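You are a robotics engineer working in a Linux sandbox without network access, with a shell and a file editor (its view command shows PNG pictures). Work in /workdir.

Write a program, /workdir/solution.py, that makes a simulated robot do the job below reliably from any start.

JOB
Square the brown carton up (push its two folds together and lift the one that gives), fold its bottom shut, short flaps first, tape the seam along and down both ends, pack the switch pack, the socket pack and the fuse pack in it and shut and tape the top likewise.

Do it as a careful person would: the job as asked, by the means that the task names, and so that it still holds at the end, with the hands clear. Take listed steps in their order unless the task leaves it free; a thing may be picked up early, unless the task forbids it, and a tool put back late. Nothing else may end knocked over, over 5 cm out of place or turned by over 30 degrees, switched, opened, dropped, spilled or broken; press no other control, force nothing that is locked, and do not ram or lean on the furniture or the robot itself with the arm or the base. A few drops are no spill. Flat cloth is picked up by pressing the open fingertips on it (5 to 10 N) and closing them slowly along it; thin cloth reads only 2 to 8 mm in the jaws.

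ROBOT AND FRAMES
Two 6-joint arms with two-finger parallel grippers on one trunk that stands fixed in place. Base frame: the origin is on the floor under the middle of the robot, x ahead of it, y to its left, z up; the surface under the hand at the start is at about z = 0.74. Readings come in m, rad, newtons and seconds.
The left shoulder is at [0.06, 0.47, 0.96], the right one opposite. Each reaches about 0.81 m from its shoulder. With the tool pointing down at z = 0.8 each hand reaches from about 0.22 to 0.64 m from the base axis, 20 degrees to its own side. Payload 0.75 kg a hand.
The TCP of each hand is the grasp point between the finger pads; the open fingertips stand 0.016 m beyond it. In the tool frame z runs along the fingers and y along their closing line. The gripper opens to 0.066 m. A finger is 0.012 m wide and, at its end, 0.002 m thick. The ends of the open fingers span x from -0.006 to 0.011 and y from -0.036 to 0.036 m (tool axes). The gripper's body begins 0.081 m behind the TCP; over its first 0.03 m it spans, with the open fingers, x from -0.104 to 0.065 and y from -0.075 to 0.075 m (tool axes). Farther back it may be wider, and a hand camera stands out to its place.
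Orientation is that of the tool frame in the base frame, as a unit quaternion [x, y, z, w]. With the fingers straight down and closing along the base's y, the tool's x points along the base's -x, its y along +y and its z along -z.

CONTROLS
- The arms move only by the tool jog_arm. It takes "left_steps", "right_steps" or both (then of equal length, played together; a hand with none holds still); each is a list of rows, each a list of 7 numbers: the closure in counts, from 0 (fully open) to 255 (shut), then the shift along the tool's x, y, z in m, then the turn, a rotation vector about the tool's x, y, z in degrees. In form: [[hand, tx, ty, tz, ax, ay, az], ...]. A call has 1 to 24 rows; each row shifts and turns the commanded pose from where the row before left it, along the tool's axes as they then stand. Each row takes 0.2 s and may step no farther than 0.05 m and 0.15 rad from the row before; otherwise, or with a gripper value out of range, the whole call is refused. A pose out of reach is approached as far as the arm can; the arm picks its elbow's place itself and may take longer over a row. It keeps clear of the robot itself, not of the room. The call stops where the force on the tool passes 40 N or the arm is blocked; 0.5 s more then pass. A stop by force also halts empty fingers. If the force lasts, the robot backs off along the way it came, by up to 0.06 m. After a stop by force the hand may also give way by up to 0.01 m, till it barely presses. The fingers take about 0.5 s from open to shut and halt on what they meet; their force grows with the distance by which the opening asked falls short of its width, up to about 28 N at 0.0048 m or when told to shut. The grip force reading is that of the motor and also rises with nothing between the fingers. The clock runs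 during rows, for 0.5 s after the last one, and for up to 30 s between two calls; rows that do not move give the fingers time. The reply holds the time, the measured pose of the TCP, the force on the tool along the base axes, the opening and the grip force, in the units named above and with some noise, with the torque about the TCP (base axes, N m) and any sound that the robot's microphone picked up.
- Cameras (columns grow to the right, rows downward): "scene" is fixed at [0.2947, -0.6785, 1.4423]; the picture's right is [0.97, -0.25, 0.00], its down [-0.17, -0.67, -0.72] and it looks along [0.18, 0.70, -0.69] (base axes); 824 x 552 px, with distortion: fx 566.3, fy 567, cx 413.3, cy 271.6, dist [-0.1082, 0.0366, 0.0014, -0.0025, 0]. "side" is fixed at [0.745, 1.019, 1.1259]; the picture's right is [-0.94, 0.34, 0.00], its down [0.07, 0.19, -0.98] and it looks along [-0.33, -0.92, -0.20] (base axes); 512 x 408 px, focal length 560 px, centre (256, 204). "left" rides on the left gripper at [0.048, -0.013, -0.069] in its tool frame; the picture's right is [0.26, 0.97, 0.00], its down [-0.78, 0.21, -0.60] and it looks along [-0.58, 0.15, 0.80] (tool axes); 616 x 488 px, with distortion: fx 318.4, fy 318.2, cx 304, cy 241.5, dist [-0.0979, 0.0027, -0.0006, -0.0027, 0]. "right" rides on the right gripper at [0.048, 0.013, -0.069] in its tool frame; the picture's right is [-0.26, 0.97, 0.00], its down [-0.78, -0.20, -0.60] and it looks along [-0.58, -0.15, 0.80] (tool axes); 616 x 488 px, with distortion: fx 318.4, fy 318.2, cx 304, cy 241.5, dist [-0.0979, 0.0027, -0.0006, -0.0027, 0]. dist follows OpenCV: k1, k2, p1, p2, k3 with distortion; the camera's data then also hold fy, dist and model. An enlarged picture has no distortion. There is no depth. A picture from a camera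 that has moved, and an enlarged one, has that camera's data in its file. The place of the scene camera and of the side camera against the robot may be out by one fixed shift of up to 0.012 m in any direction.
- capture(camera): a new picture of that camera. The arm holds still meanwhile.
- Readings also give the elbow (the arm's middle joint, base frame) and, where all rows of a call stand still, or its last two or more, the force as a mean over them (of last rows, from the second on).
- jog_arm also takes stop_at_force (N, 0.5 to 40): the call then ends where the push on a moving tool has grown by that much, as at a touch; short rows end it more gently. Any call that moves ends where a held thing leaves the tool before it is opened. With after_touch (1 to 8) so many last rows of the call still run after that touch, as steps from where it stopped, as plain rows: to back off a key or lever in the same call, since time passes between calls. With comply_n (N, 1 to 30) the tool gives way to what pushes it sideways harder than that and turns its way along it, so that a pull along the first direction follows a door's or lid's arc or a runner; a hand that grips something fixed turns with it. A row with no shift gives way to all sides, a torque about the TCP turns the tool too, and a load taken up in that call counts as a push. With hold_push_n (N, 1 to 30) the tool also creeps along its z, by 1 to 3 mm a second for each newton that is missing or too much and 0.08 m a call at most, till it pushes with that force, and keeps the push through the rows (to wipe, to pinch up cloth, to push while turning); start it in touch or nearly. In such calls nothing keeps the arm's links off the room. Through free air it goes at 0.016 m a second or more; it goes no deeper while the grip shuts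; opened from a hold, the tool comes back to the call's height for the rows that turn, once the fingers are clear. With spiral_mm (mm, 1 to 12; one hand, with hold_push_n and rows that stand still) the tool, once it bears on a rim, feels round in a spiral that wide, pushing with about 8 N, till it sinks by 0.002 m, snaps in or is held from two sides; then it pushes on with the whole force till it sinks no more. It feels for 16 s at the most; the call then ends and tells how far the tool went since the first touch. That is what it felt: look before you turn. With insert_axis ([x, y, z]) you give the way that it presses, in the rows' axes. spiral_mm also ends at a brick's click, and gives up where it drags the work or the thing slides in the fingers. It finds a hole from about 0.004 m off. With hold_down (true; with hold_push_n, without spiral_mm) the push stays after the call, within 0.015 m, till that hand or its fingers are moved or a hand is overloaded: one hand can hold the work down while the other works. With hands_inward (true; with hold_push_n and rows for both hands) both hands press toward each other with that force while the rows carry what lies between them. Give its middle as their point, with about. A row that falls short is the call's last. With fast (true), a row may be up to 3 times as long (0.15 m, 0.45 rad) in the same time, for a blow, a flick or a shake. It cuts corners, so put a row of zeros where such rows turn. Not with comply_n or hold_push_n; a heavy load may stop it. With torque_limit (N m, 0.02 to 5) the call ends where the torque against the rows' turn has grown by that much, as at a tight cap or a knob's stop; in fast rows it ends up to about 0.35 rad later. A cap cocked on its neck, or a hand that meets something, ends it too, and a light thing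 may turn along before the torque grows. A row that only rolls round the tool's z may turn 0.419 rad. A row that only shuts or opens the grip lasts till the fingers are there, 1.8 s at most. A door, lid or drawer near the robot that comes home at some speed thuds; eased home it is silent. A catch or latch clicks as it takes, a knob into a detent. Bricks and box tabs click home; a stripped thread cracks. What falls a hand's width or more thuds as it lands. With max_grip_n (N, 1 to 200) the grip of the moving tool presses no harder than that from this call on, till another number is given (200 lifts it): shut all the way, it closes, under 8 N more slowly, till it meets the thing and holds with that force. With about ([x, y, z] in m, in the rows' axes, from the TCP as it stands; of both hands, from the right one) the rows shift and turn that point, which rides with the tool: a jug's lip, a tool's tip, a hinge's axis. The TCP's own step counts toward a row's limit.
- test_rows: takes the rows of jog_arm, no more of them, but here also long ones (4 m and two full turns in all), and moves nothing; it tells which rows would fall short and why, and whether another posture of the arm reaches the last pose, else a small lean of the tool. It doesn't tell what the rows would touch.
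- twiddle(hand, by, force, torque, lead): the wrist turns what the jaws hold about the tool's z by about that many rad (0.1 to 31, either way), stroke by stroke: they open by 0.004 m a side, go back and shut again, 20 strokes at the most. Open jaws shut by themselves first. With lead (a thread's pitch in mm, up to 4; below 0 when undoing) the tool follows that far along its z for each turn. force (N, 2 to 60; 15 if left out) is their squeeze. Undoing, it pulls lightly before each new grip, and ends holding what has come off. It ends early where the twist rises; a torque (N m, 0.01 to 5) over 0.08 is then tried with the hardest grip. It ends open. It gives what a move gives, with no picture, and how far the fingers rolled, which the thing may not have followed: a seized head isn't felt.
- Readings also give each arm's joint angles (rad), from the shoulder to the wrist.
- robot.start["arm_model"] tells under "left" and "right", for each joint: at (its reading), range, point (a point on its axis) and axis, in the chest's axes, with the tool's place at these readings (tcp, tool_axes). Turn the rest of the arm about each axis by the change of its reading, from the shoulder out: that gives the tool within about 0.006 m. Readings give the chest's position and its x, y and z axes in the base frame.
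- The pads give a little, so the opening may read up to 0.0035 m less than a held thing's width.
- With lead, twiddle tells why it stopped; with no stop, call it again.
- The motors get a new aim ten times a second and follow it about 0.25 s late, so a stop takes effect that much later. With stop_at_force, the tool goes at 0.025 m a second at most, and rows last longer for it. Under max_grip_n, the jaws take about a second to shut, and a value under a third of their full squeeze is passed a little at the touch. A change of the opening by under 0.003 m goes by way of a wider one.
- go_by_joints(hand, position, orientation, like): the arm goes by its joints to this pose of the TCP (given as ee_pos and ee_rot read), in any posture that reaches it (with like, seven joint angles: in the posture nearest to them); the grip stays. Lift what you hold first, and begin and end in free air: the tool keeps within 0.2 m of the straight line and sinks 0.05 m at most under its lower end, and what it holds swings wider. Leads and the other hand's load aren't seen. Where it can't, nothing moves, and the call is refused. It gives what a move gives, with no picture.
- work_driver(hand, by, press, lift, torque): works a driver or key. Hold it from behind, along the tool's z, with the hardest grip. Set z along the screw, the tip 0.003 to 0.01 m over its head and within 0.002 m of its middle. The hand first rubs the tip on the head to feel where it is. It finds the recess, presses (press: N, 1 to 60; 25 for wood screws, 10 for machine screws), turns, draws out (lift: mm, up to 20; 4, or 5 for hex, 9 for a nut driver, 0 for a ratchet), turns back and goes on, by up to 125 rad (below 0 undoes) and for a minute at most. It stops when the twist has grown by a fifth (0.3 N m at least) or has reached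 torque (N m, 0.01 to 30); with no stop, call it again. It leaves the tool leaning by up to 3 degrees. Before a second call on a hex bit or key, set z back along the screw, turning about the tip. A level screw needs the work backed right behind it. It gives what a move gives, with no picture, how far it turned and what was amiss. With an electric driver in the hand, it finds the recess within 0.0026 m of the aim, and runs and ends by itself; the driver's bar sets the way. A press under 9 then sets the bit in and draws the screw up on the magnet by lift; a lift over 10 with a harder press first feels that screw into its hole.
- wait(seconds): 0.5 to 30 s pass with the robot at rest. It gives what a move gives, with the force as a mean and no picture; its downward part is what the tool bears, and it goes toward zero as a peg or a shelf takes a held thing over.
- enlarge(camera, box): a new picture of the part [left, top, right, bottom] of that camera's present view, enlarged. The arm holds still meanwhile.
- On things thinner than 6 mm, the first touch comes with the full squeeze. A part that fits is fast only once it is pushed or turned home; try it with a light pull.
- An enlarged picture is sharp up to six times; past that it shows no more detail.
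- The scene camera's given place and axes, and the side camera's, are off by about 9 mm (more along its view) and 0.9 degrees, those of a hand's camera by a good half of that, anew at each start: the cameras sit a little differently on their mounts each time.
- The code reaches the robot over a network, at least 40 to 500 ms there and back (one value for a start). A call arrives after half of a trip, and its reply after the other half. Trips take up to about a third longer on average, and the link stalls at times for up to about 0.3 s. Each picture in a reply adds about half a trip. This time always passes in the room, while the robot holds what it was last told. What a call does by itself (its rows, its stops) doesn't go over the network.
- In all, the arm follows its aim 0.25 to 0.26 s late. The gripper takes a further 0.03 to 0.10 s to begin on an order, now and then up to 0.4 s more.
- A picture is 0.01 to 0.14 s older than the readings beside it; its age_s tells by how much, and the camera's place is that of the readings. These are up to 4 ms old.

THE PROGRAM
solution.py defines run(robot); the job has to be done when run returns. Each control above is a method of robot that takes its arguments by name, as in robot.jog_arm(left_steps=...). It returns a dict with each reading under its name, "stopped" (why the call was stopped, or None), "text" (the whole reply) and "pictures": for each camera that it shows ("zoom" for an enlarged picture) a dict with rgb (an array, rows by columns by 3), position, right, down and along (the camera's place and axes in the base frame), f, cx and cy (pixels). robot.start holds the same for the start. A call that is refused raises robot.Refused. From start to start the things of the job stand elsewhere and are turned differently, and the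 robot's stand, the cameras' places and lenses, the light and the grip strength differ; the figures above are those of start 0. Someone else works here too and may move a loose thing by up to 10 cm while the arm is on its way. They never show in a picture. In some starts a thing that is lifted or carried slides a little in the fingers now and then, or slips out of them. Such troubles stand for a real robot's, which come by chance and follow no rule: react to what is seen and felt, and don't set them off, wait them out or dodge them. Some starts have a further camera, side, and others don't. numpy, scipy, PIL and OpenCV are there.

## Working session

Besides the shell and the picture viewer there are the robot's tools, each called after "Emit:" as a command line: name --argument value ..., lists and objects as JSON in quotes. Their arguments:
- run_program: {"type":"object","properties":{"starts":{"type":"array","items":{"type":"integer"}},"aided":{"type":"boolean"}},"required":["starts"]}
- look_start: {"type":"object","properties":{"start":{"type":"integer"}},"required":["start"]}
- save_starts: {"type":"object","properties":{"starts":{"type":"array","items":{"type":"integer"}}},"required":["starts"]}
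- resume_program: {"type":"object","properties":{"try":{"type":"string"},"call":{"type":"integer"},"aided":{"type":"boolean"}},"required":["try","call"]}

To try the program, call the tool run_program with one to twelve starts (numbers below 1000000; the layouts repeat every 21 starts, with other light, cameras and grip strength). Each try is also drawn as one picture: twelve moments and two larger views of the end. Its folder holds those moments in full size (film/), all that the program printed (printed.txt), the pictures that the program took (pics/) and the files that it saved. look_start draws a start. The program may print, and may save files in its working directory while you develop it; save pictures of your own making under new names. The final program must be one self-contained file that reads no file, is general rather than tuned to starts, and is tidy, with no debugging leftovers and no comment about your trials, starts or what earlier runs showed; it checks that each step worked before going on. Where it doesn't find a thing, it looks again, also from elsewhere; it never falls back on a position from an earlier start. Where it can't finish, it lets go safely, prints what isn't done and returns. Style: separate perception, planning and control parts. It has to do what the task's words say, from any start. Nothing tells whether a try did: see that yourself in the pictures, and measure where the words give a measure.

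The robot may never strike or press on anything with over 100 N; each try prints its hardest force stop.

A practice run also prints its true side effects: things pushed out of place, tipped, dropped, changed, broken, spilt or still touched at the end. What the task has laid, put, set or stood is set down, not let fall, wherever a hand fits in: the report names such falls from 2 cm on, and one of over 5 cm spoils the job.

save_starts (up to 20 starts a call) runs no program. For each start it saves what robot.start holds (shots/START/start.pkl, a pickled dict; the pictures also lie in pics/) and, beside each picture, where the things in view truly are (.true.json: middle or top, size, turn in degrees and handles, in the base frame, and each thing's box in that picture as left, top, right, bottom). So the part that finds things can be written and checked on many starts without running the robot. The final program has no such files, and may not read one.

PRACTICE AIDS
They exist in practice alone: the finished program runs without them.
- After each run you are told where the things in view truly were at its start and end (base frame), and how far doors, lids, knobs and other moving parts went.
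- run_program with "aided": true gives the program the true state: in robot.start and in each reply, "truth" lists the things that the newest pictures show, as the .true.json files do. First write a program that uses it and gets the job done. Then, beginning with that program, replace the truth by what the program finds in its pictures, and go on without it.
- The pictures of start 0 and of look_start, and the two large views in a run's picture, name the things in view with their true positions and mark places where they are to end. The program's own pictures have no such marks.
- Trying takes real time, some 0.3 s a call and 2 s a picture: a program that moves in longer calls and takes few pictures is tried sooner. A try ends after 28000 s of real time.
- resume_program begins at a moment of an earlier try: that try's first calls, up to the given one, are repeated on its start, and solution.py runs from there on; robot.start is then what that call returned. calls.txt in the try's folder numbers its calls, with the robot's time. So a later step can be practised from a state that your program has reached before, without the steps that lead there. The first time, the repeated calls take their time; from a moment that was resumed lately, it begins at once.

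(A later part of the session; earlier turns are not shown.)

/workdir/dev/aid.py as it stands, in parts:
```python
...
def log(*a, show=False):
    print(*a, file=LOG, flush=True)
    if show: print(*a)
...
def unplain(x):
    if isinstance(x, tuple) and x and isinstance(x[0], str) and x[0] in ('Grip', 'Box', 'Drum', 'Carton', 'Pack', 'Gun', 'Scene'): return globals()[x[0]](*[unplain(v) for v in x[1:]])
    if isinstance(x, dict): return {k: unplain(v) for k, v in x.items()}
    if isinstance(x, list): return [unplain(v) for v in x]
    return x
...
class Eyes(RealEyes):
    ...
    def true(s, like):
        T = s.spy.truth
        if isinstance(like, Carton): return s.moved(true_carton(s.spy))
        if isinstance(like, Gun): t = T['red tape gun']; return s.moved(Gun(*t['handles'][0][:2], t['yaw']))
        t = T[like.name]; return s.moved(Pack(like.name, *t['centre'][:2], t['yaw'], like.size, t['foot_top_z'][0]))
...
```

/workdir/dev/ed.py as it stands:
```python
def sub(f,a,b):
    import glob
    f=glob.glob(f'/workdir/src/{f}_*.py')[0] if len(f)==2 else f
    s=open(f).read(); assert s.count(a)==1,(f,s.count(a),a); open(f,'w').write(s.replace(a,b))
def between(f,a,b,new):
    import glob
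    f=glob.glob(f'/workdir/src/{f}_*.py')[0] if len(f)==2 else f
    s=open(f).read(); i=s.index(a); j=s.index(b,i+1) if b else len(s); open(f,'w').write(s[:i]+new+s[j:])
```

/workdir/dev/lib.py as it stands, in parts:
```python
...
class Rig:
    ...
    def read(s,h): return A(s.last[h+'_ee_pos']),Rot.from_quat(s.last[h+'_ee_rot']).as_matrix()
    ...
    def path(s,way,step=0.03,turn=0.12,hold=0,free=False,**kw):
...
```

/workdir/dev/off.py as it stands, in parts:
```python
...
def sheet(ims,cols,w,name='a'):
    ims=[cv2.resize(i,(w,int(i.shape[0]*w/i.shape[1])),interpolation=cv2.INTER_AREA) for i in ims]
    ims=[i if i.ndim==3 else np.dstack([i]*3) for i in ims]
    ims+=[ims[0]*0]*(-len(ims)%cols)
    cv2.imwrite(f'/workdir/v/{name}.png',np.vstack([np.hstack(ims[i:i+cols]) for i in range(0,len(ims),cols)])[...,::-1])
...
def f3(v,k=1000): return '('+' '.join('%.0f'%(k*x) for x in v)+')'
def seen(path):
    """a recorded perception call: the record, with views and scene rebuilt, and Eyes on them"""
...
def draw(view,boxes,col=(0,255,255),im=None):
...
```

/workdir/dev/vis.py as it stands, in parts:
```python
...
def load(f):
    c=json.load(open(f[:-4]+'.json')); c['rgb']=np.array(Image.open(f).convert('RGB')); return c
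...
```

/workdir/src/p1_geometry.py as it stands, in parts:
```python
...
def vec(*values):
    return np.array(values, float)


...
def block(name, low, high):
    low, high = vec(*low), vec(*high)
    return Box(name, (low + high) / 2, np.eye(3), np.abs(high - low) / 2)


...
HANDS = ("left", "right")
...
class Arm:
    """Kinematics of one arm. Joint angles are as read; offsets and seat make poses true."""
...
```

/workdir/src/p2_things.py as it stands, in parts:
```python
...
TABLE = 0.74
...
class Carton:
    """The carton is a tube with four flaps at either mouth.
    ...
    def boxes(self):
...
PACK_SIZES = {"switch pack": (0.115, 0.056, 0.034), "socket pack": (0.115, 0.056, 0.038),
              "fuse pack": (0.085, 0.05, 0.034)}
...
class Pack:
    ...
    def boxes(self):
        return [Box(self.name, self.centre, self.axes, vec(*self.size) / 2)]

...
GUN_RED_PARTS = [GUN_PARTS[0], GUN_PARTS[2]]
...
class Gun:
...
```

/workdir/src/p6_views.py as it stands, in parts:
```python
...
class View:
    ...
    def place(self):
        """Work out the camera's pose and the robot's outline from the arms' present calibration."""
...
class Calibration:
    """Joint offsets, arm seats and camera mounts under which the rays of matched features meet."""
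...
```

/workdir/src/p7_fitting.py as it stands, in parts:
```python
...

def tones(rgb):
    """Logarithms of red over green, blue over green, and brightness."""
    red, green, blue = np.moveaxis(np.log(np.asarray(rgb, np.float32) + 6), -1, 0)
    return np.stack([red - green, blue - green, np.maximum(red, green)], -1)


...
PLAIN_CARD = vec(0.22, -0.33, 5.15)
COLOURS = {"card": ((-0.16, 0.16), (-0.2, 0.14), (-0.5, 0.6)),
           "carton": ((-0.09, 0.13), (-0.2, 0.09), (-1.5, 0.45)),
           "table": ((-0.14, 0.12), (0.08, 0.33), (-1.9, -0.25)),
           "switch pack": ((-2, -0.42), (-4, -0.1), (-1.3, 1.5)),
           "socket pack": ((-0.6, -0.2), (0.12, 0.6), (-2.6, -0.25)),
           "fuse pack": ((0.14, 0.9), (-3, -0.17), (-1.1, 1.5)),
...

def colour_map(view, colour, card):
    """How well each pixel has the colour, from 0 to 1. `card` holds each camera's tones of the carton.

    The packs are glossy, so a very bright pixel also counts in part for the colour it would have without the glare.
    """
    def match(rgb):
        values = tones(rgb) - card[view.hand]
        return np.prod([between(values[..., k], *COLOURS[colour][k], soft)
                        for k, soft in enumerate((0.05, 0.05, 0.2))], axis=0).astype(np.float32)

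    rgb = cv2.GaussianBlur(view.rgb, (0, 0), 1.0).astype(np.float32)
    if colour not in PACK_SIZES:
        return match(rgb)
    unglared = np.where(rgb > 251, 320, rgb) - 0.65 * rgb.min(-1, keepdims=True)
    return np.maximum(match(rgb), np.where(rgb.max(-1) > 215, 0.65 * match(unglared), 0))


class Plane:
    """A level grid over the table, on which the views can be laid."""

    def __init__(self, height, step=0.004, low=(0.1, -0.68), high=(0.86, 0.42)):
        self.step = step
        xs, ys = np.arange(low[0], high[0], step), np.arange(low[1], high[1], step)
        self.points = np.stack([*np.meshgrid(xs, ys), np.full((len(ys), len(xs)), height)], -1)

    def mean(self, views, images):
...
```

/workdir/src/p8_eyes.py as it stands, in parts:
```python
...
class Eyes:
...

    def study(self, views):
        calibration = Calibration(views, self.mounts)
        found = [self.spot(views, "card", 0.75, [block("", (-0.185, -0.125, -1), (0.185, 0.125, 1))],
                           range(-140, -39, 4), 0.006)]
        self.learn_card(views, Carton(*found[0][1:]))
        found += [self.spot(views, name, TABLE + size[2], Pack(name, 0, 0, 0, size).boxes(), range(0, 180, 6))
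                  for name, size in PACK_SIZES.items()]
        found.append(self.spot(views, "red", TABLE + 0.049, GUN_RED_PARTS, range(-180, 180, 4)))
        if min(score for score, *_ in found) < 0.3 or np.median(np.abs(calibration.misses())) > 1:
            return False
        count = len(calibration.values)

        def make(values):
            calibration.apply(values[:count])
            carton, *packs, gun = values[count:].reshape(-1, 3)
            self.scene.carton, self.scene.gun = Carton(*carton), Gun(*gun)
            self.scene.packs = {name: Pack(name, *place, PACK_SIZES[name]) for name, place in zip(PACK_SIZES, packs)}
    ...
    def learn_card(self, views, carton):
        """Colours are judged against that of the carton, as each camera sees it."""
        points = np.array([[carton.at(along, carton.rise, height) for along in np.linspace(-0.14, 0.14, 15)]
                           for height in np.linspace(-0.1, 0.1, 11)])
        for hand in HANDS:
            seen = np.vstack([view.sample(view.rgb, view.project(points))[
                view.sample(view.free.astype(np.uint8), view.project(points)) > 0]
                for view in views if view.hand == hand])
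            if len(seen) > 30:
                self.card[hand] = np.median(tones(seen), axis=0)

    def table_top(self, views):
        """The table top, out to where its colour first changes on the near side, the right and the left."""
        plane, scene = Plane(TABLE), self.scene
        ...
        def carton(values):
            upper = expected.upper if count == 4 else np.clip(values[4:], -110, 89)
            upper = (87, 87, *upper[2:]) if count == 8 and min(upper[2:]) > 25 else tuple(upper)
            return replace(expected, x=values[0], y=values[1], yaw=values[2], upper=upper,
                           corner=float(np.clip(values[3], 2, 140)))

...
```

```bash
cd /workdir; cat src/p2_things.py
```

```text
# ======================================================================================
# Models of the things
# ======================================================================================

TABLE = 0.74
BOARD = 0.0035
HALF_LENGTH, HALF_WIDTH = 0.1118, 0.0768         # to the middle of the walls' board
SHORT_HINGE, LONG_HINGE = 0.0475, 0.051          # from the middle of the walls
FLAP = 0.075
SHUT = LONG_HINGE + BOARD / 2
OPEN_FLAPS, SHUT_FLAPS = (0.0,) * 4, (90.0,) * 4


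@dataclass(frozen=True)
class Carton:
    """The carton is a tube with four flaps at either mouth.

    u runs along its long walls, `axis` through the tube and w across. The `upper` mouth is the
    one that `axis` points to: on top when the carton stands, its bottom when it lies. Flaps are
    listed as -u, +u (the short ones), -w, +w; 0 is straight, 90 shut, below 0 splayed.
    `corner` is the angle between the walls: about 2 when flat, 90 when square.
    """
    x: float
    y: float
    yaw: float
    lying: bool = True
    corner: float = 2.0
    upper: tuple = OPEN_FLAPS
    lower: tuple = OPEN_FLAPS

    @property
    def axes(self):
        u = heading(self.yaw)
        axis = np.cross(u, Z) if self.lying else Z
        return np.column_stack([u, np.cross(axis, u), axis])

    @property
    def rise(self):
        """Half the distance between the long walls."""
        return (HALF_WIDTH - BOARD / 2) * sin(self.corner) + BOARD / 2

    @property
    def centre(self):
        if self.lying:
            return vec(self.x, self.y, TABLE + self.rise + BOARD / 2)
        return vec(self.x, self.y, TABLE + max(SHUT, LONG_HINGE + FLAP * cos(self.lower[2])))

    def at(self, along, across, height):
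        return self.centre + self.axes @ vec(along, across, height)

    def ground(self):
        """A tall box over the ground that it takes."""
        along, across = HALF_LENGTH + HALF_WIDTH * abs(cos(self.corner)), HALF_WIDTH + BOARD / 2
        half = vec(along, LONG_HINGE + FLAP if self.lying else across, 1)
        return Box("ground", vec(self.x, self.y, TABLE), turn(Z, self.yaw), half)

    def wall(self, side):
        """Middle, inward normal, hinge height and half length of a wall, in the carton's axes."""
        sign = 1 if side % 2 else -1
        c, s = cos(self.corner), sin(self.corner)
        if side < 2:
            return sign * vec(0.11 + s * BOARD / 2, -c * BOARD / 2, 0), -sign * vec(s, -c, 0), SHORT_HINGE, 0.075
        return sign * vec(0.075 * c, self.rise, 0), -sign * Y, LONG_HINGE, 0.11

    def hinge(self, side):
        """Middle of an upper flap's hinge, and its wall's inward normal."""
        middle, inward, height, _ = self.wall(side)
        return self.centre + self.axes @ (middle + height * Z), self.axes @ inward

    def boxes(self):
        out = []
        for side in range(4):
            middle, inward, height, length = self.wall(side)
            edge = np.cross(Z, inward)
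            out.append(Box(f"carton wall {side}", middle, np.column_stack([inward, edge, Z]),
                           vec(BOARD / 2, length, height)))
            for mouth, sign, angles in (("upper", 1, self.upper), ("lower", -1, self.lower)):
                tilt = angles[side]
                along = sign * cos(tilt) * Z + sin(tilt) * inward
                out.append(Box(f"carton {mouth} flap {side}", middle + sign * height * Z + along * FLAP / 2,
                               np.column_stack([np.cross(edge, along), edge, along]),
                               vec(BOARD / 2, length - 0.001, FLAP / 2)))
        centre, axes = self.centre, self.axes
        return [box.placed(centre, axes) for box in out]


PACK_SIZES = {"switch pack": (0.115, 0.056, 0.034), "socket pack": (0.115, 0.056, 0.038),
              "fuse pack": (0.085, 0.05, 0.034)}


@dataclass(frozen=True)
class Pack:
    name: str
    x: float
    y: float
    yaw: float
    size: tuple
    foot: float = TABLE

    @property
    def centre(self):
        return vec(self.x, self.y, self.foot + self.size[2] / 2)

    @property
    def axes(self):
        return turn(Z, self.yaw)

    def boxes(self):
        return [Box(self.name, self.centre, self.axes, vec(*self.size) / 2)]

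    def spheres(self):
        length, width, height = np.array(self.size) / 2
        return np.array([[along, across, 0, height + 0.003] for across in (height - width, width - height)
                         for along in np.linspace(height - length, length - height, 4)])


# The tape gun's frame: origin in the middle of the handle, x toward the nose, z up when it lies.
GUN_HEIGHT = 0.029
ROLL, ROLL_RADIUS = vec(0.1283, 0.0267, 0), 0.054
ROLLER, ROLLER_RADIUS = vec(0.2335, -0.0335, 0), 0.0125
TAPE_WIDTH, HANDLE_WIDTH = 0.048, 0.022
GUN_MASS, GUN_BALANCE = 0.55, vec(0.12, 0, 0)
GUN_PARTS = [block("gun handle", (-0.06, -0.011, -0.016), (0.068, 0.011, 0.016)),
             Drum("gun roll", ROLL, np.eye(3), vec(ROLL_RADIUS, ROLL_RADIUS, TAPE_WIDTH / 2)),
             Drum("gun hub", ROLL, np.eye(3), vec(0.038, 0.038, TAPE_WIDTH / 2 + 0.0005)),
             Box("gun tape", vec(0.1985, -0.012, 0), turn(Z, -55), vec(0.041, 0.0005, TAPE_WIDTH / 2)),
             Drum("gun roller", ROLLER, np.eye(3), vec(ROLLER_RADIUS, ROLLER_RADIUS, 0.026))]
GUN_RED_PARTS = [GUN_PARTS[0], GUN_PARTS[2]]
GUN_SPHERES = np.array([[-0.045, 0, 0, 0.02], [0, 0, 0, 0.02], [*ROLLER, 0.029], [0.2, -0.01, 0, 0.029]]
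                       + [[*(ROLL + 0.03 * heading(a)), 0.029] for a in range(0, 360, 60)])


@dataclass(frozen=True)
class Gun:
    x: float
    y: float
    yaw: float

    @property
    def centre(self):
        return vec(self.x, self.y, TABLE + GUN_HEIGHT)

    @property
    def axes(self):
        return turn(Z, self.yaw)

    def boxes(self):
        return [box.placed(self.centre, self.axes) for box in GUN_PARTS]


@dataclass
class Grip:
    """The pose of the fingertips in the frame of a thing."""
    point: np.ndarray
    axes: np.ndarray

    def on(self, centre, axes):
        """The fingertips' pose when the thing has this one."""
        return centre + axes @ self.point, axes @ self.axes

    def carried(self, point, tool):
        """The thing's pose when the fingertips have this one."""
        axes = tool @ self.axes.T
        return point - axes @ self.point, axes

    def in_tool(self, points):
        return (points - self.point) @ self.axes + TIP

    def spheres(self, spheres):
        return np.column_stack([self.in_tool(spheres[:, :3]), spheres[:, 3]])


@dataclass
class Scene:
    """What is known to stand on the table."""
    carton: Carton = None
    gun: Gun = None
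    packs: dict = field(default_factory=dict)
    fixtures: list = field(default_factory=list)
    table: Box = None                            # a tall box with the table top's outline

    def boxes(self, without=()):
        things = [thing for thing in (self.carton, self.gun, *self.packs.values()) if thing is not None]
        boxes = [box for thing in things for box in thing.boxes()] + self.fixtures + [PLATFORM]
        return [box for box in boxes if not box.name.startswith(tuple(without))]

    def on_table(self, points):
        """How far points lie within the table's edges."""
        return -self.table.distance(points)
```

```bash
cd /workdir; cp -r src /tmp/src_c16; cat dev/aid.py | sed -n 1,200p; ls runs/081_start49 | head -60 | tr '\n' ' '
```

```text
# ---------------------------------------------------------------- development shim
import pickle, sys, time, traceback, base64, zlib
np.set_printoptions(precision=3, suppress=True, linewidth=200)
RESUME = None
LAST = 99
EXPERIMENT = None
TRUST = False
JOINTS = []
USUAL = []
LOG = open('log.txt', 'w')
def log(*a, show=False):
    print(*a, file=LOG, flush=True)
    if show: print(*a)
def f3(v, k=1000): return '(' + ' '.join('%.0f' % (k * x) for x in v) + ')'
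class Spy:
    def __init__(s, robot):
        s.robot, s.start, s.Refused, s.n, s.truth, s.job = robot, robot.start, robot.Refused, 0, {}, None
        s.keep(robot.start)
    def keep(s, r):
        t = r.get('truth')
        if t:
            for x in (t['things'] if isinstance(t, dict) else t): s.truth[x['name']] = {**x, 'n': s.n}
    def __getattr__(s, name):
        def call(**k):
            try: r = getattr(s.robot, name)(**k)
            except s.Refused as e:
                log('   refused', name, str(e)[:150]); raise
            s.n += 1; s.keep(r)
            names = [f.name + ':%d' % f.lineno if i == 0 else f.name for i, f in enumerate([f for f in traceback.extract_stack()[::-1] if hasattr(Job, f.name) or hasattr(Eyes, f.name)][:2])]
            o = '%d t%.0f %s %s' % (s.n, r.get('time', 0), name[:4], '<'.join(names))
            if 'left_ee_pos' in r and name != 'capture':
                c = s.job.control; keep = c.reading; c.reading = r
                for h in HANDS:
                    if h + '_steps' in k or k.get('hand') == h or name == 'wait':
                        JOINTS.append((h, c.measured(h), c.command[h], r[h + '_contact_force'], r[h + '_ft_torque'], s.n))
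                        o += ' %s%d%s F%s w%.0f' % (h[0].upper(), len(k.get(h + '_steps', [])), f3(c.pose(h)[0]), f3(r[h + '_contact_force'], 1), 1000 * r[h + '_grip_width'])
                c.reading = keep
                if 'right wall' in ' '.join(s.truth): o += ' | ' + brief(s)
            o += ''.join(' ' + l.strip() for l in r.get('text', '').splitlines() if 'heard:' in l)
            log(o)
            if name == 'jog_arm' and not r.get('stopped') and not r['text'].startswith(USUAL[0] if USUAL else '\0'):
                log('   TEXT', r['text'][:400].replace('\n', ' / '))
                if not USUAL: USUAL.append(r['text'][:4])
            if r.get('stopped'): log('%d %s STOP %s' % (s.n, names, r['stopped'][:110]), show=True)
            return r
        return call
def true_pose(spy):
    T = lambda k: spy.truth.get('brown carton ' + k, {'n': -1})
    fresh = lambda names: max(names, key=lambda k: T(k).get('n', 0))
    wall = fresh(['right wall', 'left wall', 'back wall']); h = unit(-np.array(T(wall)['axis']))
    a = 180 - T(wall)['now'] if wall == 'back wall' else T(wall)['now']
    flap = fresh(['front bottom flap', 'front top flap', 'back bottom flap', 'back top flap'])
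    u = np.array(T(flap)['axis']) * (-1 if flap in ('front bottom flap', 'back top flap') else 1); u = unit(u - h * (u @ h)); w = np.cross(u, h)
    k = Carton(0, 0, 0, corner=a); m = k.wall({'right wall': 1, 'left wall': 0, 'back wall': 3}[wall])[0]
    return np.array(T(wall)['centre']) - m[0] * u - m[1] * w, u, h, a
def true_carton(spy):
    c, u, h, a = true_pose(spy); F = lambda m, sides: tuple(spy.truth.get(f'brown carton {k} {m} flap', {}).get('now', 0) for k in sides.split())
    yaw = math.degrees(math.atan2(u[1], u[0]))
    if h[2] > .7: return Carton(c[0], c[1], yaw, False, 180 - a, F('top', 'left right back front'), F('bottom', 'left right back front'))
    return Carton(c[0], c[1], yaw, h[2] > -.7, a, F('bottom', 'left right front back'), F('top', 'left right front back'))
def brief(spy):
    try:
        c, u, h, a = true_pose(spy); k = true_carton(spy)
        return '%s y%.0f h%.0f u%.0f c%.0f %s' % (f3(c), k.yaw, math.degrees(math.asin(np.clip(h[2], -1, 1))), math.degrees(math.asin(u[2])), k.corner, f3(k.upper, 1))
    except KeyError: return '?'
def plain(x):
    if isinstance(x, Grip): return ('Grip', x.point, x.axes)
    if isinstance(x, Box): return (type(x).__name__, x.name, x.centre, x.axes, x.half)
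    if isinstance(x, (Carton, Pack, Gun, Scene)): return (type(x).__name__, *[plain(v) for v in x.__dict__.values()])
    if isinstance(x, dict): return {k: plain(v) for k, v in x.items()}
    if isinstance(x, list): return [plain(v) for v in x]
    return x
def unplain(x):
    if isinstance(x, tuple) and x and isinstance(x[0], str) and x[0] in ('Grip', 'Box', 'Drum', 'Carton', 'Pack', 'Gun', 'Scene'): return globals()[x[0]](*[unplain(v) for v in x[1:]])
    if isinstance(x, dict): return {k: unplain(v) for k, v in x.items()}
    if isinstance(x, list): return [unplain(v) for v in x]
    return x
def arm_state(arms): return {h: (a.offsets, a.seat, a.camera, a.held) for h, a in arms.items()}
RealEyes = Eyes
class Eyes(RealEyes):
    shift = np.zeros(3); taken = []; count = 0
    @property
    def spy(s): return s.control.robot
    def moved(s, t):
        p = turn(Z, s.shift[2]) @ vec(t.x - .45, t.y + .1, 0) + vec(.45 + s.shift[0], s.shift[1] - .1, 0)
        return replace(t, x=p[0], y=p[1], yaw=t.yaw + s.shift[2])
    def true(s, like):
        T = s.spy.truth
        if isinstance(like, Carton): return s.moved(true_carton(s.spy))
        if isinstance(like, Gun): t = T['red tape gun']; return s.moved(Gun(*t['handles'][0][:2], t['yaw']))
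        t = T[like.name]; return s.moved(Pack(like.name, *t['centre'][:2], t['yaw'], like.size, t['foot_top_z'][0]))
    def take(s, hand):
        v = super().take(hand); s.taken.append(v); return v
    def fit(s, *a):
        r = super().fit(*a); s.quality.append(round(float(r[1]), 2)); return r
    def record(s, kind, args, f, views=()):
        s.taken, s.quality, before, t = list(views), [], plain(s.scene), time.process_time()
        try: got = f()
        except Failure as e: got = None; err = e
        s.count += 1
        pickle.dump(dict(kind=kind, args=plain(list(args)), scene=before, arms=arm_state(s.control.arms), card=s.card, mounts=s.mounts, truth=s.spy.truth, shift=s.shift, got=plain(got),
            poses={h: s.control.pose(h) for h in HANDS},
            views=[(cv2.imencode('.png', v.rgb)[1], v.hand, v.f, v.middle, v.postures, v.openings) for v in s.taken]), open('see%03d_%s.pkl' % (s.spy.n, kind), 'wb'))
        s.note = '%d see %s n%d q%s %.0fs' % (s.spy.n, kind, len(s.taken), s.quality, time.process_time() - t)
        return got
    def judge(s, got, like):
        if not s.spy.truth:
            log(s.note, got and (f3((got.x, got.y)) + ' %.1f' % got.yaw + (' c%.0f %s' % (got.corner, f3(got.upper, 1)) if isinstance(got, Carton) else '')), show=not got)
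            if got is None: raise Failure('not seen')
            return got
        t = s.true(like)
        if got is None:
            log(s.note, 'FAILED', show=True)
            if TRUST: raise Failure('not seen')
            return t
        d = [got.x - t.x, got.y - t.y]; dy = wrap(got.yaw - t.yaw, 180 if isinstance(t, Pack) else 360); o = f3(d) + ' %.1f' % dy
        bad = np.hypot(*d) > .006 or abs(dy) > 3
        if isinstance(t, Carton):
            e = np.array(got.upper) - t.upper; o += ' c%.0f %s' % (got.corner - t.corner, f3(e, 1)); bad |= abs(got.corner - t.corner) > 5 or np.abs(e).max() > 12
        log(s.note, 'err', o, 'BAD' if bad else '', show=bad)
        return t if bad and not TRUST else got
    def survey(s):
        s.record('survey', (), super().survey)
        S = s.scene
        if s.spy.truth:
            s.spy.capture(camera='scene')
            things = [S.carton, S.gun, *S.packs.values()]
            def err(sh):
                s.shift = sh; return np.array([[k.x - s.true(k).x, k.y - s.true(k).y] for k in things]).ravel()
            s.shift = least_squares(err, np.zeros(3), x_scale=[.01, .01, 1]).x
            log(s.note, 'shift', s.shift, 'err', f3(err(s.shift)), f3([wrap(k.yaw - s.true(k).yaw, 180) for k in things], 1), show=True)
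    def find_carton(s, expected, likely=(), hands=HANDS, views=()):
        got = s.record('carton', (expected, list(likely)), lambda: RealEyes.find_carton(s, expected, likely, hands, views), views)
        s.scene.carton = s.judge(got, expected); return s.scene.carton
    def find_lying(s, expected, *a):
        return s.judge(s.record('lying', (expected, *a), lambda: RealEyes.find_lying(s, expected, *a)), expected)
    def find_held(s, hand, grip, boxes, colour, views):
        got = s.record('held', (hand, grip, boxes, colour), lambda: RealEyes.find_held(s, hand, grip, boxes, colour, views), views)
        o = 'none' if got is None else f3(grip.axes.T @ (got.point - grip.point)) + f3(np.degrees(to_rotvec(grip.axes.T @ got.axes)), 1)
        if s.spy.truth and colour != 'gun':
            for g in (grip, got or grip):
                c = g.carried(*s.control.pose(hand))[0]; t = s.true(Pack(colour, 0, 0, 0, (0, 0, 0))); o += ' err' + f3([c[0] - t.x, c[1] - t.y, c[2] - s.spy.truth[colour]['centre'][2]])
        log(s.note, o, show=got is None); return got
RealRoller = Roller
class Roller(RealRoller):
    def truly(s):
        spy = s.control.robot
        if not spy.truth: return ''
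        t = spy.truth['red tape gun']; h = np.array(t['handles'][0]); d = unit(np.array(t['centre']) - h); A = s.grip.carried(*s.control.pose('right'))[1]
        A = turn(Z, -spy.job.eyes.shift[2]) @ A; A = from_rotvec(np.cross(unit(A @ vec(.0933, .0173, 0)), d)) @ A; k = true_carton(spy); B = k.axes.T @ A
        return 'true%s%s p%.0f axle%s' % ('' if t['n'] == spy.n else '?', f3((h + A @ ROLLER - k.at(0, 0, SHUT)) @ k.axes), np.degrees(np.arctan2(-B[2, 0], B[0, 0])), f3(B[::2, 2], 57))
    def roll(s, way, *a, **k):
        n = []
        if way is TAPING['beside']: RIPS.clear(); s.lat = []
        for w in way:
            n += super().roll([w], *a, **k); t = s.truly(); log('     roller', w, f3(s.place()), t, 'give', f3(s.give), 'aside %.0f' % (1000 * s.aside))
            if t.startswith('true(') and a: s.lat.append(int(t.split()[1]))
        RIPS.append(''.join(x[0] for x in n))
        if way is TAPING['cut']: log('  strip', '|'.join(RIPS), f3(s.give), 'lateral', min(s.lat, default=0), max(s.lat, default=0), show=True)
        return n
    def lift_off(s): log('  SNAG', sys.exc_info()[1], '|'.join(RIPS), f3(s.place()), f3(s.give), s.truly(), show=True); super().lift_off()
RIPS = []
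def run(robot):
    global given_mount
    spy = Spy(robot); first = 0; t0 = time.time()
    if RESUME:
        st = pickle.loads(zlib.decompress(base64.b64decode(RESUME))); given_mount = lambda r, h: st['mounts'][h]
        spy.n = st['n'] + 1; spy.start = robot.wait(seconds=0.5); spy.keep(spy.start)
    job = spy.job = Job(spy)
    if RESUME:
        first = st['k']; spy.truth = {**st['truth'], **spy.truth} if spy.truth else {}
        for h in HANDS: a = job.arms[h]; a.offsets, a.seat, a.camera, _ = st['arms'][h]; job.control.take_over(h)
        job.scene.__dict__.update(unplain(st['scene']).__dict__); job.work = unplain(st['work']); job.control.opening.update(st['opening'])
        job.eyes.card, job.eyes.shift, job.eyes.mounts = st['card'], st['shift'], st['mounts']; job.control.command.update(st['command'])
    try:
        for k, (name, step) in list(enumerate(job.steps()))[first:LAST + 1]:
            pickle.dump(dict(k=k, n=spy.n, truth=spy.truth, arms=arm_state(job.arms), scene=plain(job.scene), work=plain(job.work), opening=job.control.opening, command=job.control.command,
                             card=job.eyes.card, shift=job.eyes.shift, mounts=job.eyes.mounts), open('state%d.pkl' % k, 'wb'))
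            log('== %d %s @%d %.0fs %s' % (k, name, spy.n, time.time() - t0, brief(spy) if spy.truth else ''), show=True)
            (EXPERIMENT(job, spy) if EXPERIMENT else step())
    except Exception as e:
        log('TROUBLE', repr(e), [(f.name, f.lineno) for f in traceback.extract_tb(e.__traceback__)][1:], show=True)
    log('end @%d %s' % (spy.n, brief(spy) if spy.truth else ''), show=True)
    pickle.dump(JOINTS, open('joints.pkl', 'wb'))
    if not EXPERIMENT: job.withdraw()
calls.txt film film.png joints.pkl log.txt pics printed.txt see042_survey.pkl see068_carton.pkl see085_carton.pkl see104_carton.pkl see122_carton.pkl see126_lying.pkl see143_carton.pkl see143_held.pkl see200_lying.pkl see209_carton.pkl see224_carton.pkl see237_carton.pkl see250_carton.pkl see269_carton.pkl see287_carton.pkl see305_carton.pkl see309_lying.pkl see318_lying.pkl see328_held.pkl see331_carton.pkl see338_lying.pkl see340_lying.pkl see349_held.pkl see352_carton.pkl see363_lying.pkl see369_lying.pkl see394_carton.pkl see410_carton.pkl see445_carton.pkl see478_carton.pkl see511_carton.pkl see526_carton.pkl see541_carton.pkl see543_lying.pkl see561_carton.pkl see561_held.pkl see589_lying.pkl see601_carton.pkl see601_held.pkl see635_lying.pkl see647_carton.pkl see647_held.pkl see682_lying.pkl see693_carton.pkl see693_held.pkl see719_lying.pkl see723_carton.pkl solution.py state0.pkl state1.pkl state10.pkl state11.pkl state2.pkl 
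```

```bash
cd /workdir; cat > /tmp/e1.py <<'EOF'
exec(open('/workdir/dev/ed.py').read())
sub('p7','''           "carton": ((-0.09, 0.13), (-0.2, 0.09), (-1.5, 0.45)),
''','''           "carton": ((-0.09, 0.13), (-0.2, 0.09), (-1.5, 0.45)),
           "shaded carton": ((-0.03, 0.24), (-0.46, 0.03), (-1.6, -0.55)),
''')
between('p7','def colour_map','class Plane','''def colour_map(view, colour, card):
    """How well each pixel has the colour, from 0 to 1. `card` holds each camera's tones of the carton.

    Card may be so brightly lit that its red and green are clipped. The packs are glossy, so a very bright
    pixel also counts in part for the colour it would have without the glare.
    """
    def match(values, name=colour):
        return np.prod([between(values[..., k], *COLOURS[name][k], soft)
                        for k, soft in enumerate((0.05, 0.05, 0.2))], axis=0).astype(np.float32)

    rgb = cv2.GaussianBlur(view.rgb, (0, 0), 1.0).astype(np.float32)
    values = tones(rgb) - card[view.hand]
    if colour in PACK_SIZES:
        unglared = tones(np.where(rgb > 251, 320, rgb) - 0.65 * rgb.min(-1, keepdims=True)) - card[view.hand]
        return np.maximum(match(values), np.where(rgb.max(-1) > 215, 0.65 * match(unglared), 0))
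    if colour in ("card", "carton"):
        values[..., 0] = np.where(rgb[..., 0] > CLIPPED, np.maximum(values[..., 0], 0), values[..., 0])
        values[..., 1] -= 0.1 * (rgb[..., 1] > CLIPPED)
    return np.maximum(match(values), match(values, "shaded carton") * (colour == "carton"))


''')
sub('p7','''def tones(rgb):''','''CLIPPED = 246                                    # a channel over this may have run into the top of its scale


def tones(rgb):''')
between('p8','    def study(self, views):','        if min(score for score','''    def study(self, views):
        calibration = Calibration(views, self.mounts)
        flat = self.spot(views, "card", 0.75, [block("", (-0.185, -0.125, -1), (0.185, 0.125, 1))],
                         range(-140, -39, 4), 0.006)
        self.learn_card(views, Carton(*flat[1:]))
        gun = self.spot(views, "red", TABLE + 0.049, GUN_RED_PARTS, range(-180, 180, 4))
        found = [flat, *(self.spot(views, name, TABLE + size[2], Pack(name, 0, 0, 0, size).boxes(), range(0, 180, 6),
                                   taken=Gun(*gun[1:]).boxes()) for name, size in PACK_SIZES.items()), gun]
''')
sub('p8','''            if len(seen) > 30:
                self.card[hand] = np.median(tones(seen), axis=0)
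''','''            if len(seen) > 30:
                whole = seen[seen[:, 0] <= CLIPPED]
                red, blue = np.median(tones(whole), axis=0)[:2] if len(whole) > 30 else PLAIN_CARD[:2]
                self.card[hand] = vec(red, blue, np.log(np.median(seen[:, 2]) + 6) - blue + red)
''')
EOF
python3 /tmp/e1.py; sed -n 80,178p src/p6_views.py; cat > dev/sv.py <<'EOF'
exec(open('/workdir/dev/off.py').read())
fs=sorted(f for r in sys.argv[2:] for f in glob.glob(f'/workdir/runs/{r}*/see*_survey.pkl'))
for f in (fs[int(sys.argv[1])::2] if sys.argv[1]!='a' else fs):
    d=seen(f); e=d['eyes']; old=dict(e.card); e.card={h:PLAIN_CARD for h in HANDS}
    for h,a in e.control.arms.items(): a.offsets=a.offsets*0; a.camera=e.mounts[h]; a.seat=Arm(h).seat
    for v in d['views']: v.place()
    S=[]; sp=e.spot
    def spot(*a,**k): r=sp(*a,**k); S.append(r); return r
    e.spot=spot
    ok=e.study(d['views'])
    st=unplain(pickle.load(open(os.path.dirname(f)+'/state1.pkl','rb'))['scene'])
    err=[np.hypot(a.x-b.x,a.y-b.y) for a,b in zip([e.scene.carton,*e.scene.packs.values(),e.scene.gun],[st.carton,*st.packs.values(),st.gun])]
    print(f[14:25],ok,f3([s[0] for s in S],100),f3(err),*[f3(e.card[h]-old[h],100) for h in HANDS],flush=True)
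EOF
export OMP_NUM_THREADS=1; (python3 dev/sv.py 0 081 078_start10 078_start14 > /tmp/o0 & python3 dev/sv.py 1 081 078_start10 078_start14 > /tmp/o1; wait); cat /tmp/o0 /tmp/o1
```

```text
        return np.concatenate([flat, np.ones_like(flat[..., :1])], -1) @ self.axes.T

    def project(self, points):
        """Pixels of points; those behind the camera land far outside the picture."""
        local = (points - self.position) @ self.axes
        return self.middle + self.f * local[..., :2] / np.maximum(local[..., 2:], 0.005)

    def sample(self, image, pixels):
        """An image's values at pixels (rows by columns by 2), 0 outside of it."""
        return cv2.remap(image, np.clip(pixels, -9, 9999).astype(np.float32), None, cv2.INTER_LINEAR)


def match_views(views):
    """Pairs of features: the indices of the two views, and the two rays in their cameras' axes."""
    sift, features, pairs = cv2.SIFT_create(1200, contrastThreshold=0.015), [], []
    for view in views:
        free = ndimage.binary_erosion(view.free, iterations=4).astype(np.uint8)
        keys, codes = sift.detectAndCompute(cv2.cvtColor(view.rgb, cv2.COLOR_RGB2GRAY), free)
        if len(keys) < 20:
            features.append(None)
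            continue
        flat = (np.array([key.pt for key in keys]) - 0.25 - view.middle) / view.f
        features.append((np.c_[flat, np.ones(len(flat))], np.sqrt(codes / codes.sum(1, keepdims=True))))
    for i, j in itertools.combinations([k for k, own in enumerate(features) if own is not None], 2):
        likeness = features[i][1] @ features[j][1].T
        best = likeness.argmax(1)
        rows = np.arange(len(best))
        nearest = likeness[rows, best]
        mutual = nearest >= likeness.max(0)[best]
        likeness[rows, best] = 0
        good = mutual & (1 - nearest < 0.6 * (1 - likeness.max(1)))
        if good.sum() < 12:
            continue
        a, b = features[i][0][good], features[j][0][best[good]]
        _, agree = cv2.findEssentialMat(a[:, :2], b[:, :2], np.eye(3), cv2.RANSAC, 0.99, 1.2 / views[i].f, 300)
        if agree is not None and np.count_nonzero(agree) >= 12:
            chosen = np.random.default_rng(0).permutation(np.flatnonzero(agree))[:60]
            pairs += [(i, j, a[k], b[k]) for k in chosen]
    if len(pairs) < 100:
        raise Failure("the pictures have too little in common to calibrate the arms")
    return [np.array(column) for column in zip(*pairs)]


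def softened(misses, scale, weights=1.0):
    """Residuals whose squares grow only slowly for misses beyond the scale."""
    return np.sign(misses) * scale * np.sqrt(weights * np.log1p((misses / scale) ** 2))


class Calibration:
    """Joint offsets, arm seats and camera mounts under which the rays of matched features meet."""

    SPREAD = np.tile(np.r_[[0.05] * 6, [0.005] * 3, [0.01] * 2, [0.004] * 3, [0.007] * 3], 2)

    def __init__(self, views, mounts):
        self.views, self.mounts = views, mounts
        self.first, self.second, *self.rays = match_views(views)
        self.values = np.zeros(len(self.SPREAD))
        for scale in (12, 3, 1):
            self.values = least_squares(self.residuals, self.values, x_scale=self.SPREAD, max_nfev=12,
                                        args=(scale,)).x
        self.adopt(self.values)

    def apply(self, values):
        for hand, own in zip(HANDS, values.reshape(2, -1)):
            arm, views = self.views[0].arms[hand], [view for view in self.views if view.hand == hand]
            arm.offsets, arm.seat = own[:6], (own[6:9], from_rotvec([*own[9:11], 0]))
            arm.camera = self.mounts[hand][0] + own[11:14], from_rotvec(own[14:]) @ self.mounts[hand][1]
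            poses = arm.pose(np.array([view.postures[hand] for view in views]), at=arm.camera[0])
            for view, position, tool in zip(views, *poses):
                view.position, view.axes = position, tool @ arm.camera[1]

    def adopt(self, values):
        self.values = values
        self.apply(values)
        for view in self.views:
            view.place()

    def ray_pairs(self):
        positions, axes = (np.array(own) for own in zip(*((view.position, view.axes) for view in self.views)))
        a, b = (np.einsum("nij,nj->ni", axes[index], rays) for index, rays in zip((self.first, self.second), self.rays))
        return positions[self.first], positions[self.second] - positions[self.first], a, b

    def misses(self):
        """By how many pixels the rays of each pair miss each other."""
        _, base, a, b = self.ray_pairs()
        across_a, across_b = np.cross(base, a), np.cross(base, b)
        return self.views[0].f * (across_a * b).sum(1) / np.sqrt((across_a ** 2 + across_b ** 2).sum(1))

    def residuals(self, values, scale=1.0):
        self.apply(values)
        return np.r_[softened(self.misses(), scale, 0.5), 2 * values / self.SPREAD]

    def points(self):
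        """Where the rays meet."""
        origin, base, a, b = self.ray_pairs()
        normal = np.cross(a, b)
        depth = (np.cross(base, b) * normal).sum(1) / np.maximum((normal ** 2).sum(1), 1e-9)
        sound = (np.abs(self.misses()) < 1) & (depth > 0.1) & (np.linalg.norm(normal, axis=1) > 0.15)
        return (origin + depth[:, None] * a)[sound]
078_start10 True (67 70 82 78 68) (0 0 0 0 0) (0 0 0) (0 -0 1)
081_start20 True (76 74 69 69 63) (0 0 0 0 0) (0 0 0) (0 0 1)
081_start44 True (76 71 73 66 71) (0 0 0 0 0) (0 0 0) (0 0 0)
081_start46 True (77 74 67 72 69) (0 0 0 0 0) (0 0 0) (0 0 0)
081_start48 True (86 72 73 73 63) (0 0 0 0 0) (0 0 -0) (0 0 -0)
081_start50 True (82 74 75 67 70) (0 0 0 0 0) (0 0 -0) (0 -0 -0)
081_start52 True (82 71 81 74 71) (0 0 0 0 0) (0 0 0) (0 0 1)
078_start14 True (76 73 75 69 61) (0 0 0 0 0) (0 0 -0) (0 -0 -0)
081_start41 True (82 74 70 68 65) (0 0 0 0 0) (0 0 0) (0 0 0)
081_start45 True (74 64 72 55 59) (0 0 0 0 0) (0 0 -0) (0 0 0)
081_start47 True (83 71 78 75 66) (0 0 0 0 0) (0 0 0) (0 0 -0)
081_start49 True (79 68 59 74 51) (0 14 0 581 0) (1 -0 2) (0 0 0)
081_start51 True (83 74 75 62 58) (0 0 0 0 0) (0 0 0) (0 -0 -0)
081_start53 True (86 74 80 68 73) (0 0 0 0 0) (0 0 0) (0 0 0)
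```

```bash
cd /workdir; export OMP_NUM_THREADS=1; cat >> dev/sv.py <<'EOF'
    if sys.argv[1]=='a':
        print([(p.name,f3((p.x,p.y)),round(p.yaw)) for p in [*e.scene.packs.values(),*st.packs.values()]])
        sheet([draw(v,e.scene.boxes(("leaflet","beyond","platform"))) for v in d['views'][:8:2]+d['views'][8::4]],3,480)
EOF
python3 dev/sv.py a 081_start49; ls shots | tr '\n' ' '; python3 - <<'EOF'
import json,glob
for f in glob.glob('/workdir/shots/7/pics/*scene*.true.json'):
    t=json.load(open(f)); t=t['things'] if isinstance(t,dict) else t
    print([(x['name'],x['centre'],x.get('yaw')) for x in t if 'pack' in x['name']])
EOF
```

```text
081_start49 True (79 68 59 74 51) (0 14 0 581 0) (1 -0 2) (0 0 0)
[('switch pack', '(316 230)', -6), ('socket pack', '(498 209)', 105), ('fuse pack', '(654 260)', 161), ('switch pack', '(317 245)', -3), ('socket pack', '(498 209)', 105), ('fuse pack', '(609 -319)', 100)]
0 1 10 11 12 13 14 15 16 17 18 19 2 21 22 23 24 25 26 27 28 29 3 30 31 32 33 34 35 36 37 38 39 4 40 5 6 7 8 9 [('switch pack', [0.32, 0.227, 0.757], -6.0), ('socket pack', [0.502, 0.205, 0.759], -76.0), ('fuse pack', [0.667, 0.234, 0.757], 73.0)]
```

View /workdir/v/a.png

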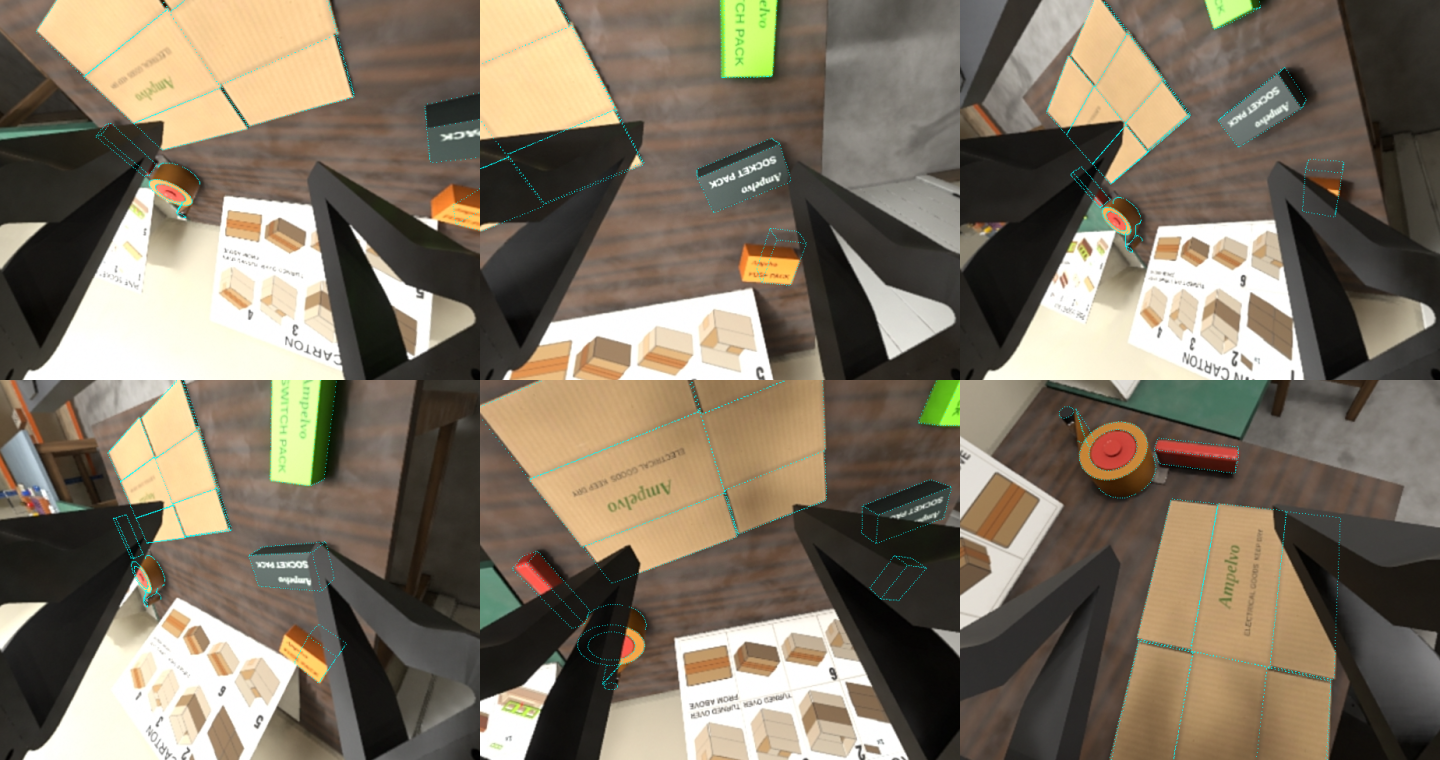

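```bash
cd /workdir; export OMP_NUM_THREADS=1; cat > /tmp/e1.py <<'EOF'
exec(open('/workdir/dev/ed.py').read())
between('p7','def colour_map','class Plane','''def colour_map(view, colour, card):
    """How well each pixel has the colour, from 0 to 1. `card` holds each camera's tones of the carton.

    A clipped channel may truly be higher. The packs are glossy, so a very bright pixel also counts in part
    for the colour that it would have without the glare.
    """
    def match(pixels, name=colour):
        values = tones(pixels) - card[view.hand]
        return np.prod([between(values[..., k], *COLOURS[name][k], soft)
                        for k, soft in enumerate((0.05, 0.05, 0.2))], axis=0).astype(np.float32)

    rgb = cv2.GaussianBlur(view.rgb, (0, 0), 1.0).astype(np.float32)
    clipped = rgb > CLIPPED
    if colour in PACK_SIZES:
        unglared = np.where(rgb > 251, 320, rgb) - 0.65 * rgb.min(-1, keepdims=True)
        return np.max([match(rgb), match(rgb + 55 * clipped), 0.65 * match(unglared) * (rgb.max(-1) > 215)], axis=0)
    if colour in ("card", "carton"):
        rgb[..., 1] += 27 * clipped[..., 1]
        rgb[..., 0] = np.maximum(rgb[..., 0], clipped[..., 0] * rgb[..., 1] * math.exp(card[view.hand][0]))
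    return np.maximum(match(rgb), match(rgb, "shaded carton")) if colour == "carton" else match(rgb)


''')
EOF
python3 /tmp/e1.py;  python3 dev/sv.py a 081_start49; (python3 dev/cs.py 081 > /tmp/o0 & python3 dev/ev.py 081_start49 > /tmp/o1; wait); cat /tmp/o0 /tmp/o1
```

```text
081_start49 True (78 68 75 74 63) (0 14 0 561 0) (1 -0 2) (0 0 0)
[('switch pack', '(315 230)', -6), ('socket pack', '(498 209)', 105), ('fuse pack', '(664 238)', 73), ('switch pack', '(317 245)', -3), ('socket pack', '(498 209)', 105), ('fuse pack', '(609 -319)', 100)]
081_start20 | (19 -29 525) in 0.96 min 0.92 out 0.04 max 0.05 sat 0.00 | (19 -30 531) in 0.98 min 0.96 out 0.02 max 0.03 sat 0.00
081_start41 | (19 -32 498) in 0.94 min 0.86 out 0.04 max 0.07 sat 0.00 | (20 -32 502) in 0.97 min 0.95 out 0.01 max 0.02 sat 0.00
081_start44 | (24 -39 516) in 0.97 min 0.96 out 0.05 max 0.07 sat 0.00 | (21 -35 529) in 0.99 min 0.98 out 0.02 max 0.04 sat 0.00
081_start45 | (16 -34 515) in 0.94 min 0.80 out 0.04 max 0.05 sat 0.00 | (21 -37 539) in 0.98 min 0.96 out 0.02 max 0.05 sat 0.00
081_start46 | (23 -39 509) in 0.98 min 0.93 out 0.04 max 0.10 sat 0.00 | (27 -41 530) in 0.99 min 0.97 out 0.02 max 0.05 sat 0.00
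081_start47 | (25 -35 518) in 0.97 min 0.95 out 0.04 max 0.08 sat 0.00 | (22 -36 512) in 0.97 min 0.94 out 0.01 max 0.03 sat 0.00
081_start48 | (21 -30 505) in 0.95 min 0.89 out 0.04 max 0.07 sat 0.00 | (18 -27 518) in 0.96 min 0.91 out 0.02 max 0.03 sat 0.00
081_start49 | (17 -30 556) in 0.98 min 0.97 out 0.05 max 0.08 sat 0.06 | (20 -32 528) in 0.97 min 0.95 out 0.05 max 0.10 sat 0.00
081_start50 | (18 -31 526) in 0.91 min 0.85 out 0.05 max 0.07 sat 0.00 | (21 -28 545) in 0.98 min 0.97 out 0.01 max 0.02 sat 0.02
081_start51 | (23 -33 526) in 0.96 min 0.92 out 0.05 max 0.07 sat 0.00 | (24 -35 540) in 0.98 min 0.96 out 0.02 max 0.06 sat 0.00
081_start52 | (21 -33 519) in 0.92 min 0.80 out 0.04 max 0.06 sat 0.00 | (21 -34 524) in 0.98 min 0.96 out 0.03 max 0.07 sat 0.00
081_start53 | (22 -35 514) in 0.97 min 0.94 out 0.05 max 0.09 sat 0.00 | (19 -30 511) in 0.97 min 0.95 out 0.01 max 0.02 sat 0.00
081_start49/see085 q[0.77]
081_start49/see104 q[0.77]
081_start49/see122 q[0.88]
081_start49/see143 q[0.92]
081_start49/see209 q[0.78]
081_start49/see224 q[0.7]
081_start49/see237 q[0.85]
081_start49/see250 q[0.81]
081_start49/see269 q[0.79]
081_start49/see287 q[0.8]
081_start49/see305 q[0.74]
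081_start49/see331 q[0.73]
081_start49/see352 q[0.7]
081_start49/see394 q[0.76]
081_start49/see410 q[0.6]
081_start49/see445 q[0.5]
081_start49/see478 q[0.68]
081_start49/see511 q[0.58]
081_start49/see526 q[0.54]
081_start49/see541 q[0.73]
081_start49/see561 q[0.72]
081_start49/see601 q[0.7]
081_start49/see647 q[0.72]
081_start49/see693 q[0.68]
081_start49/see723 q[0.56]
```

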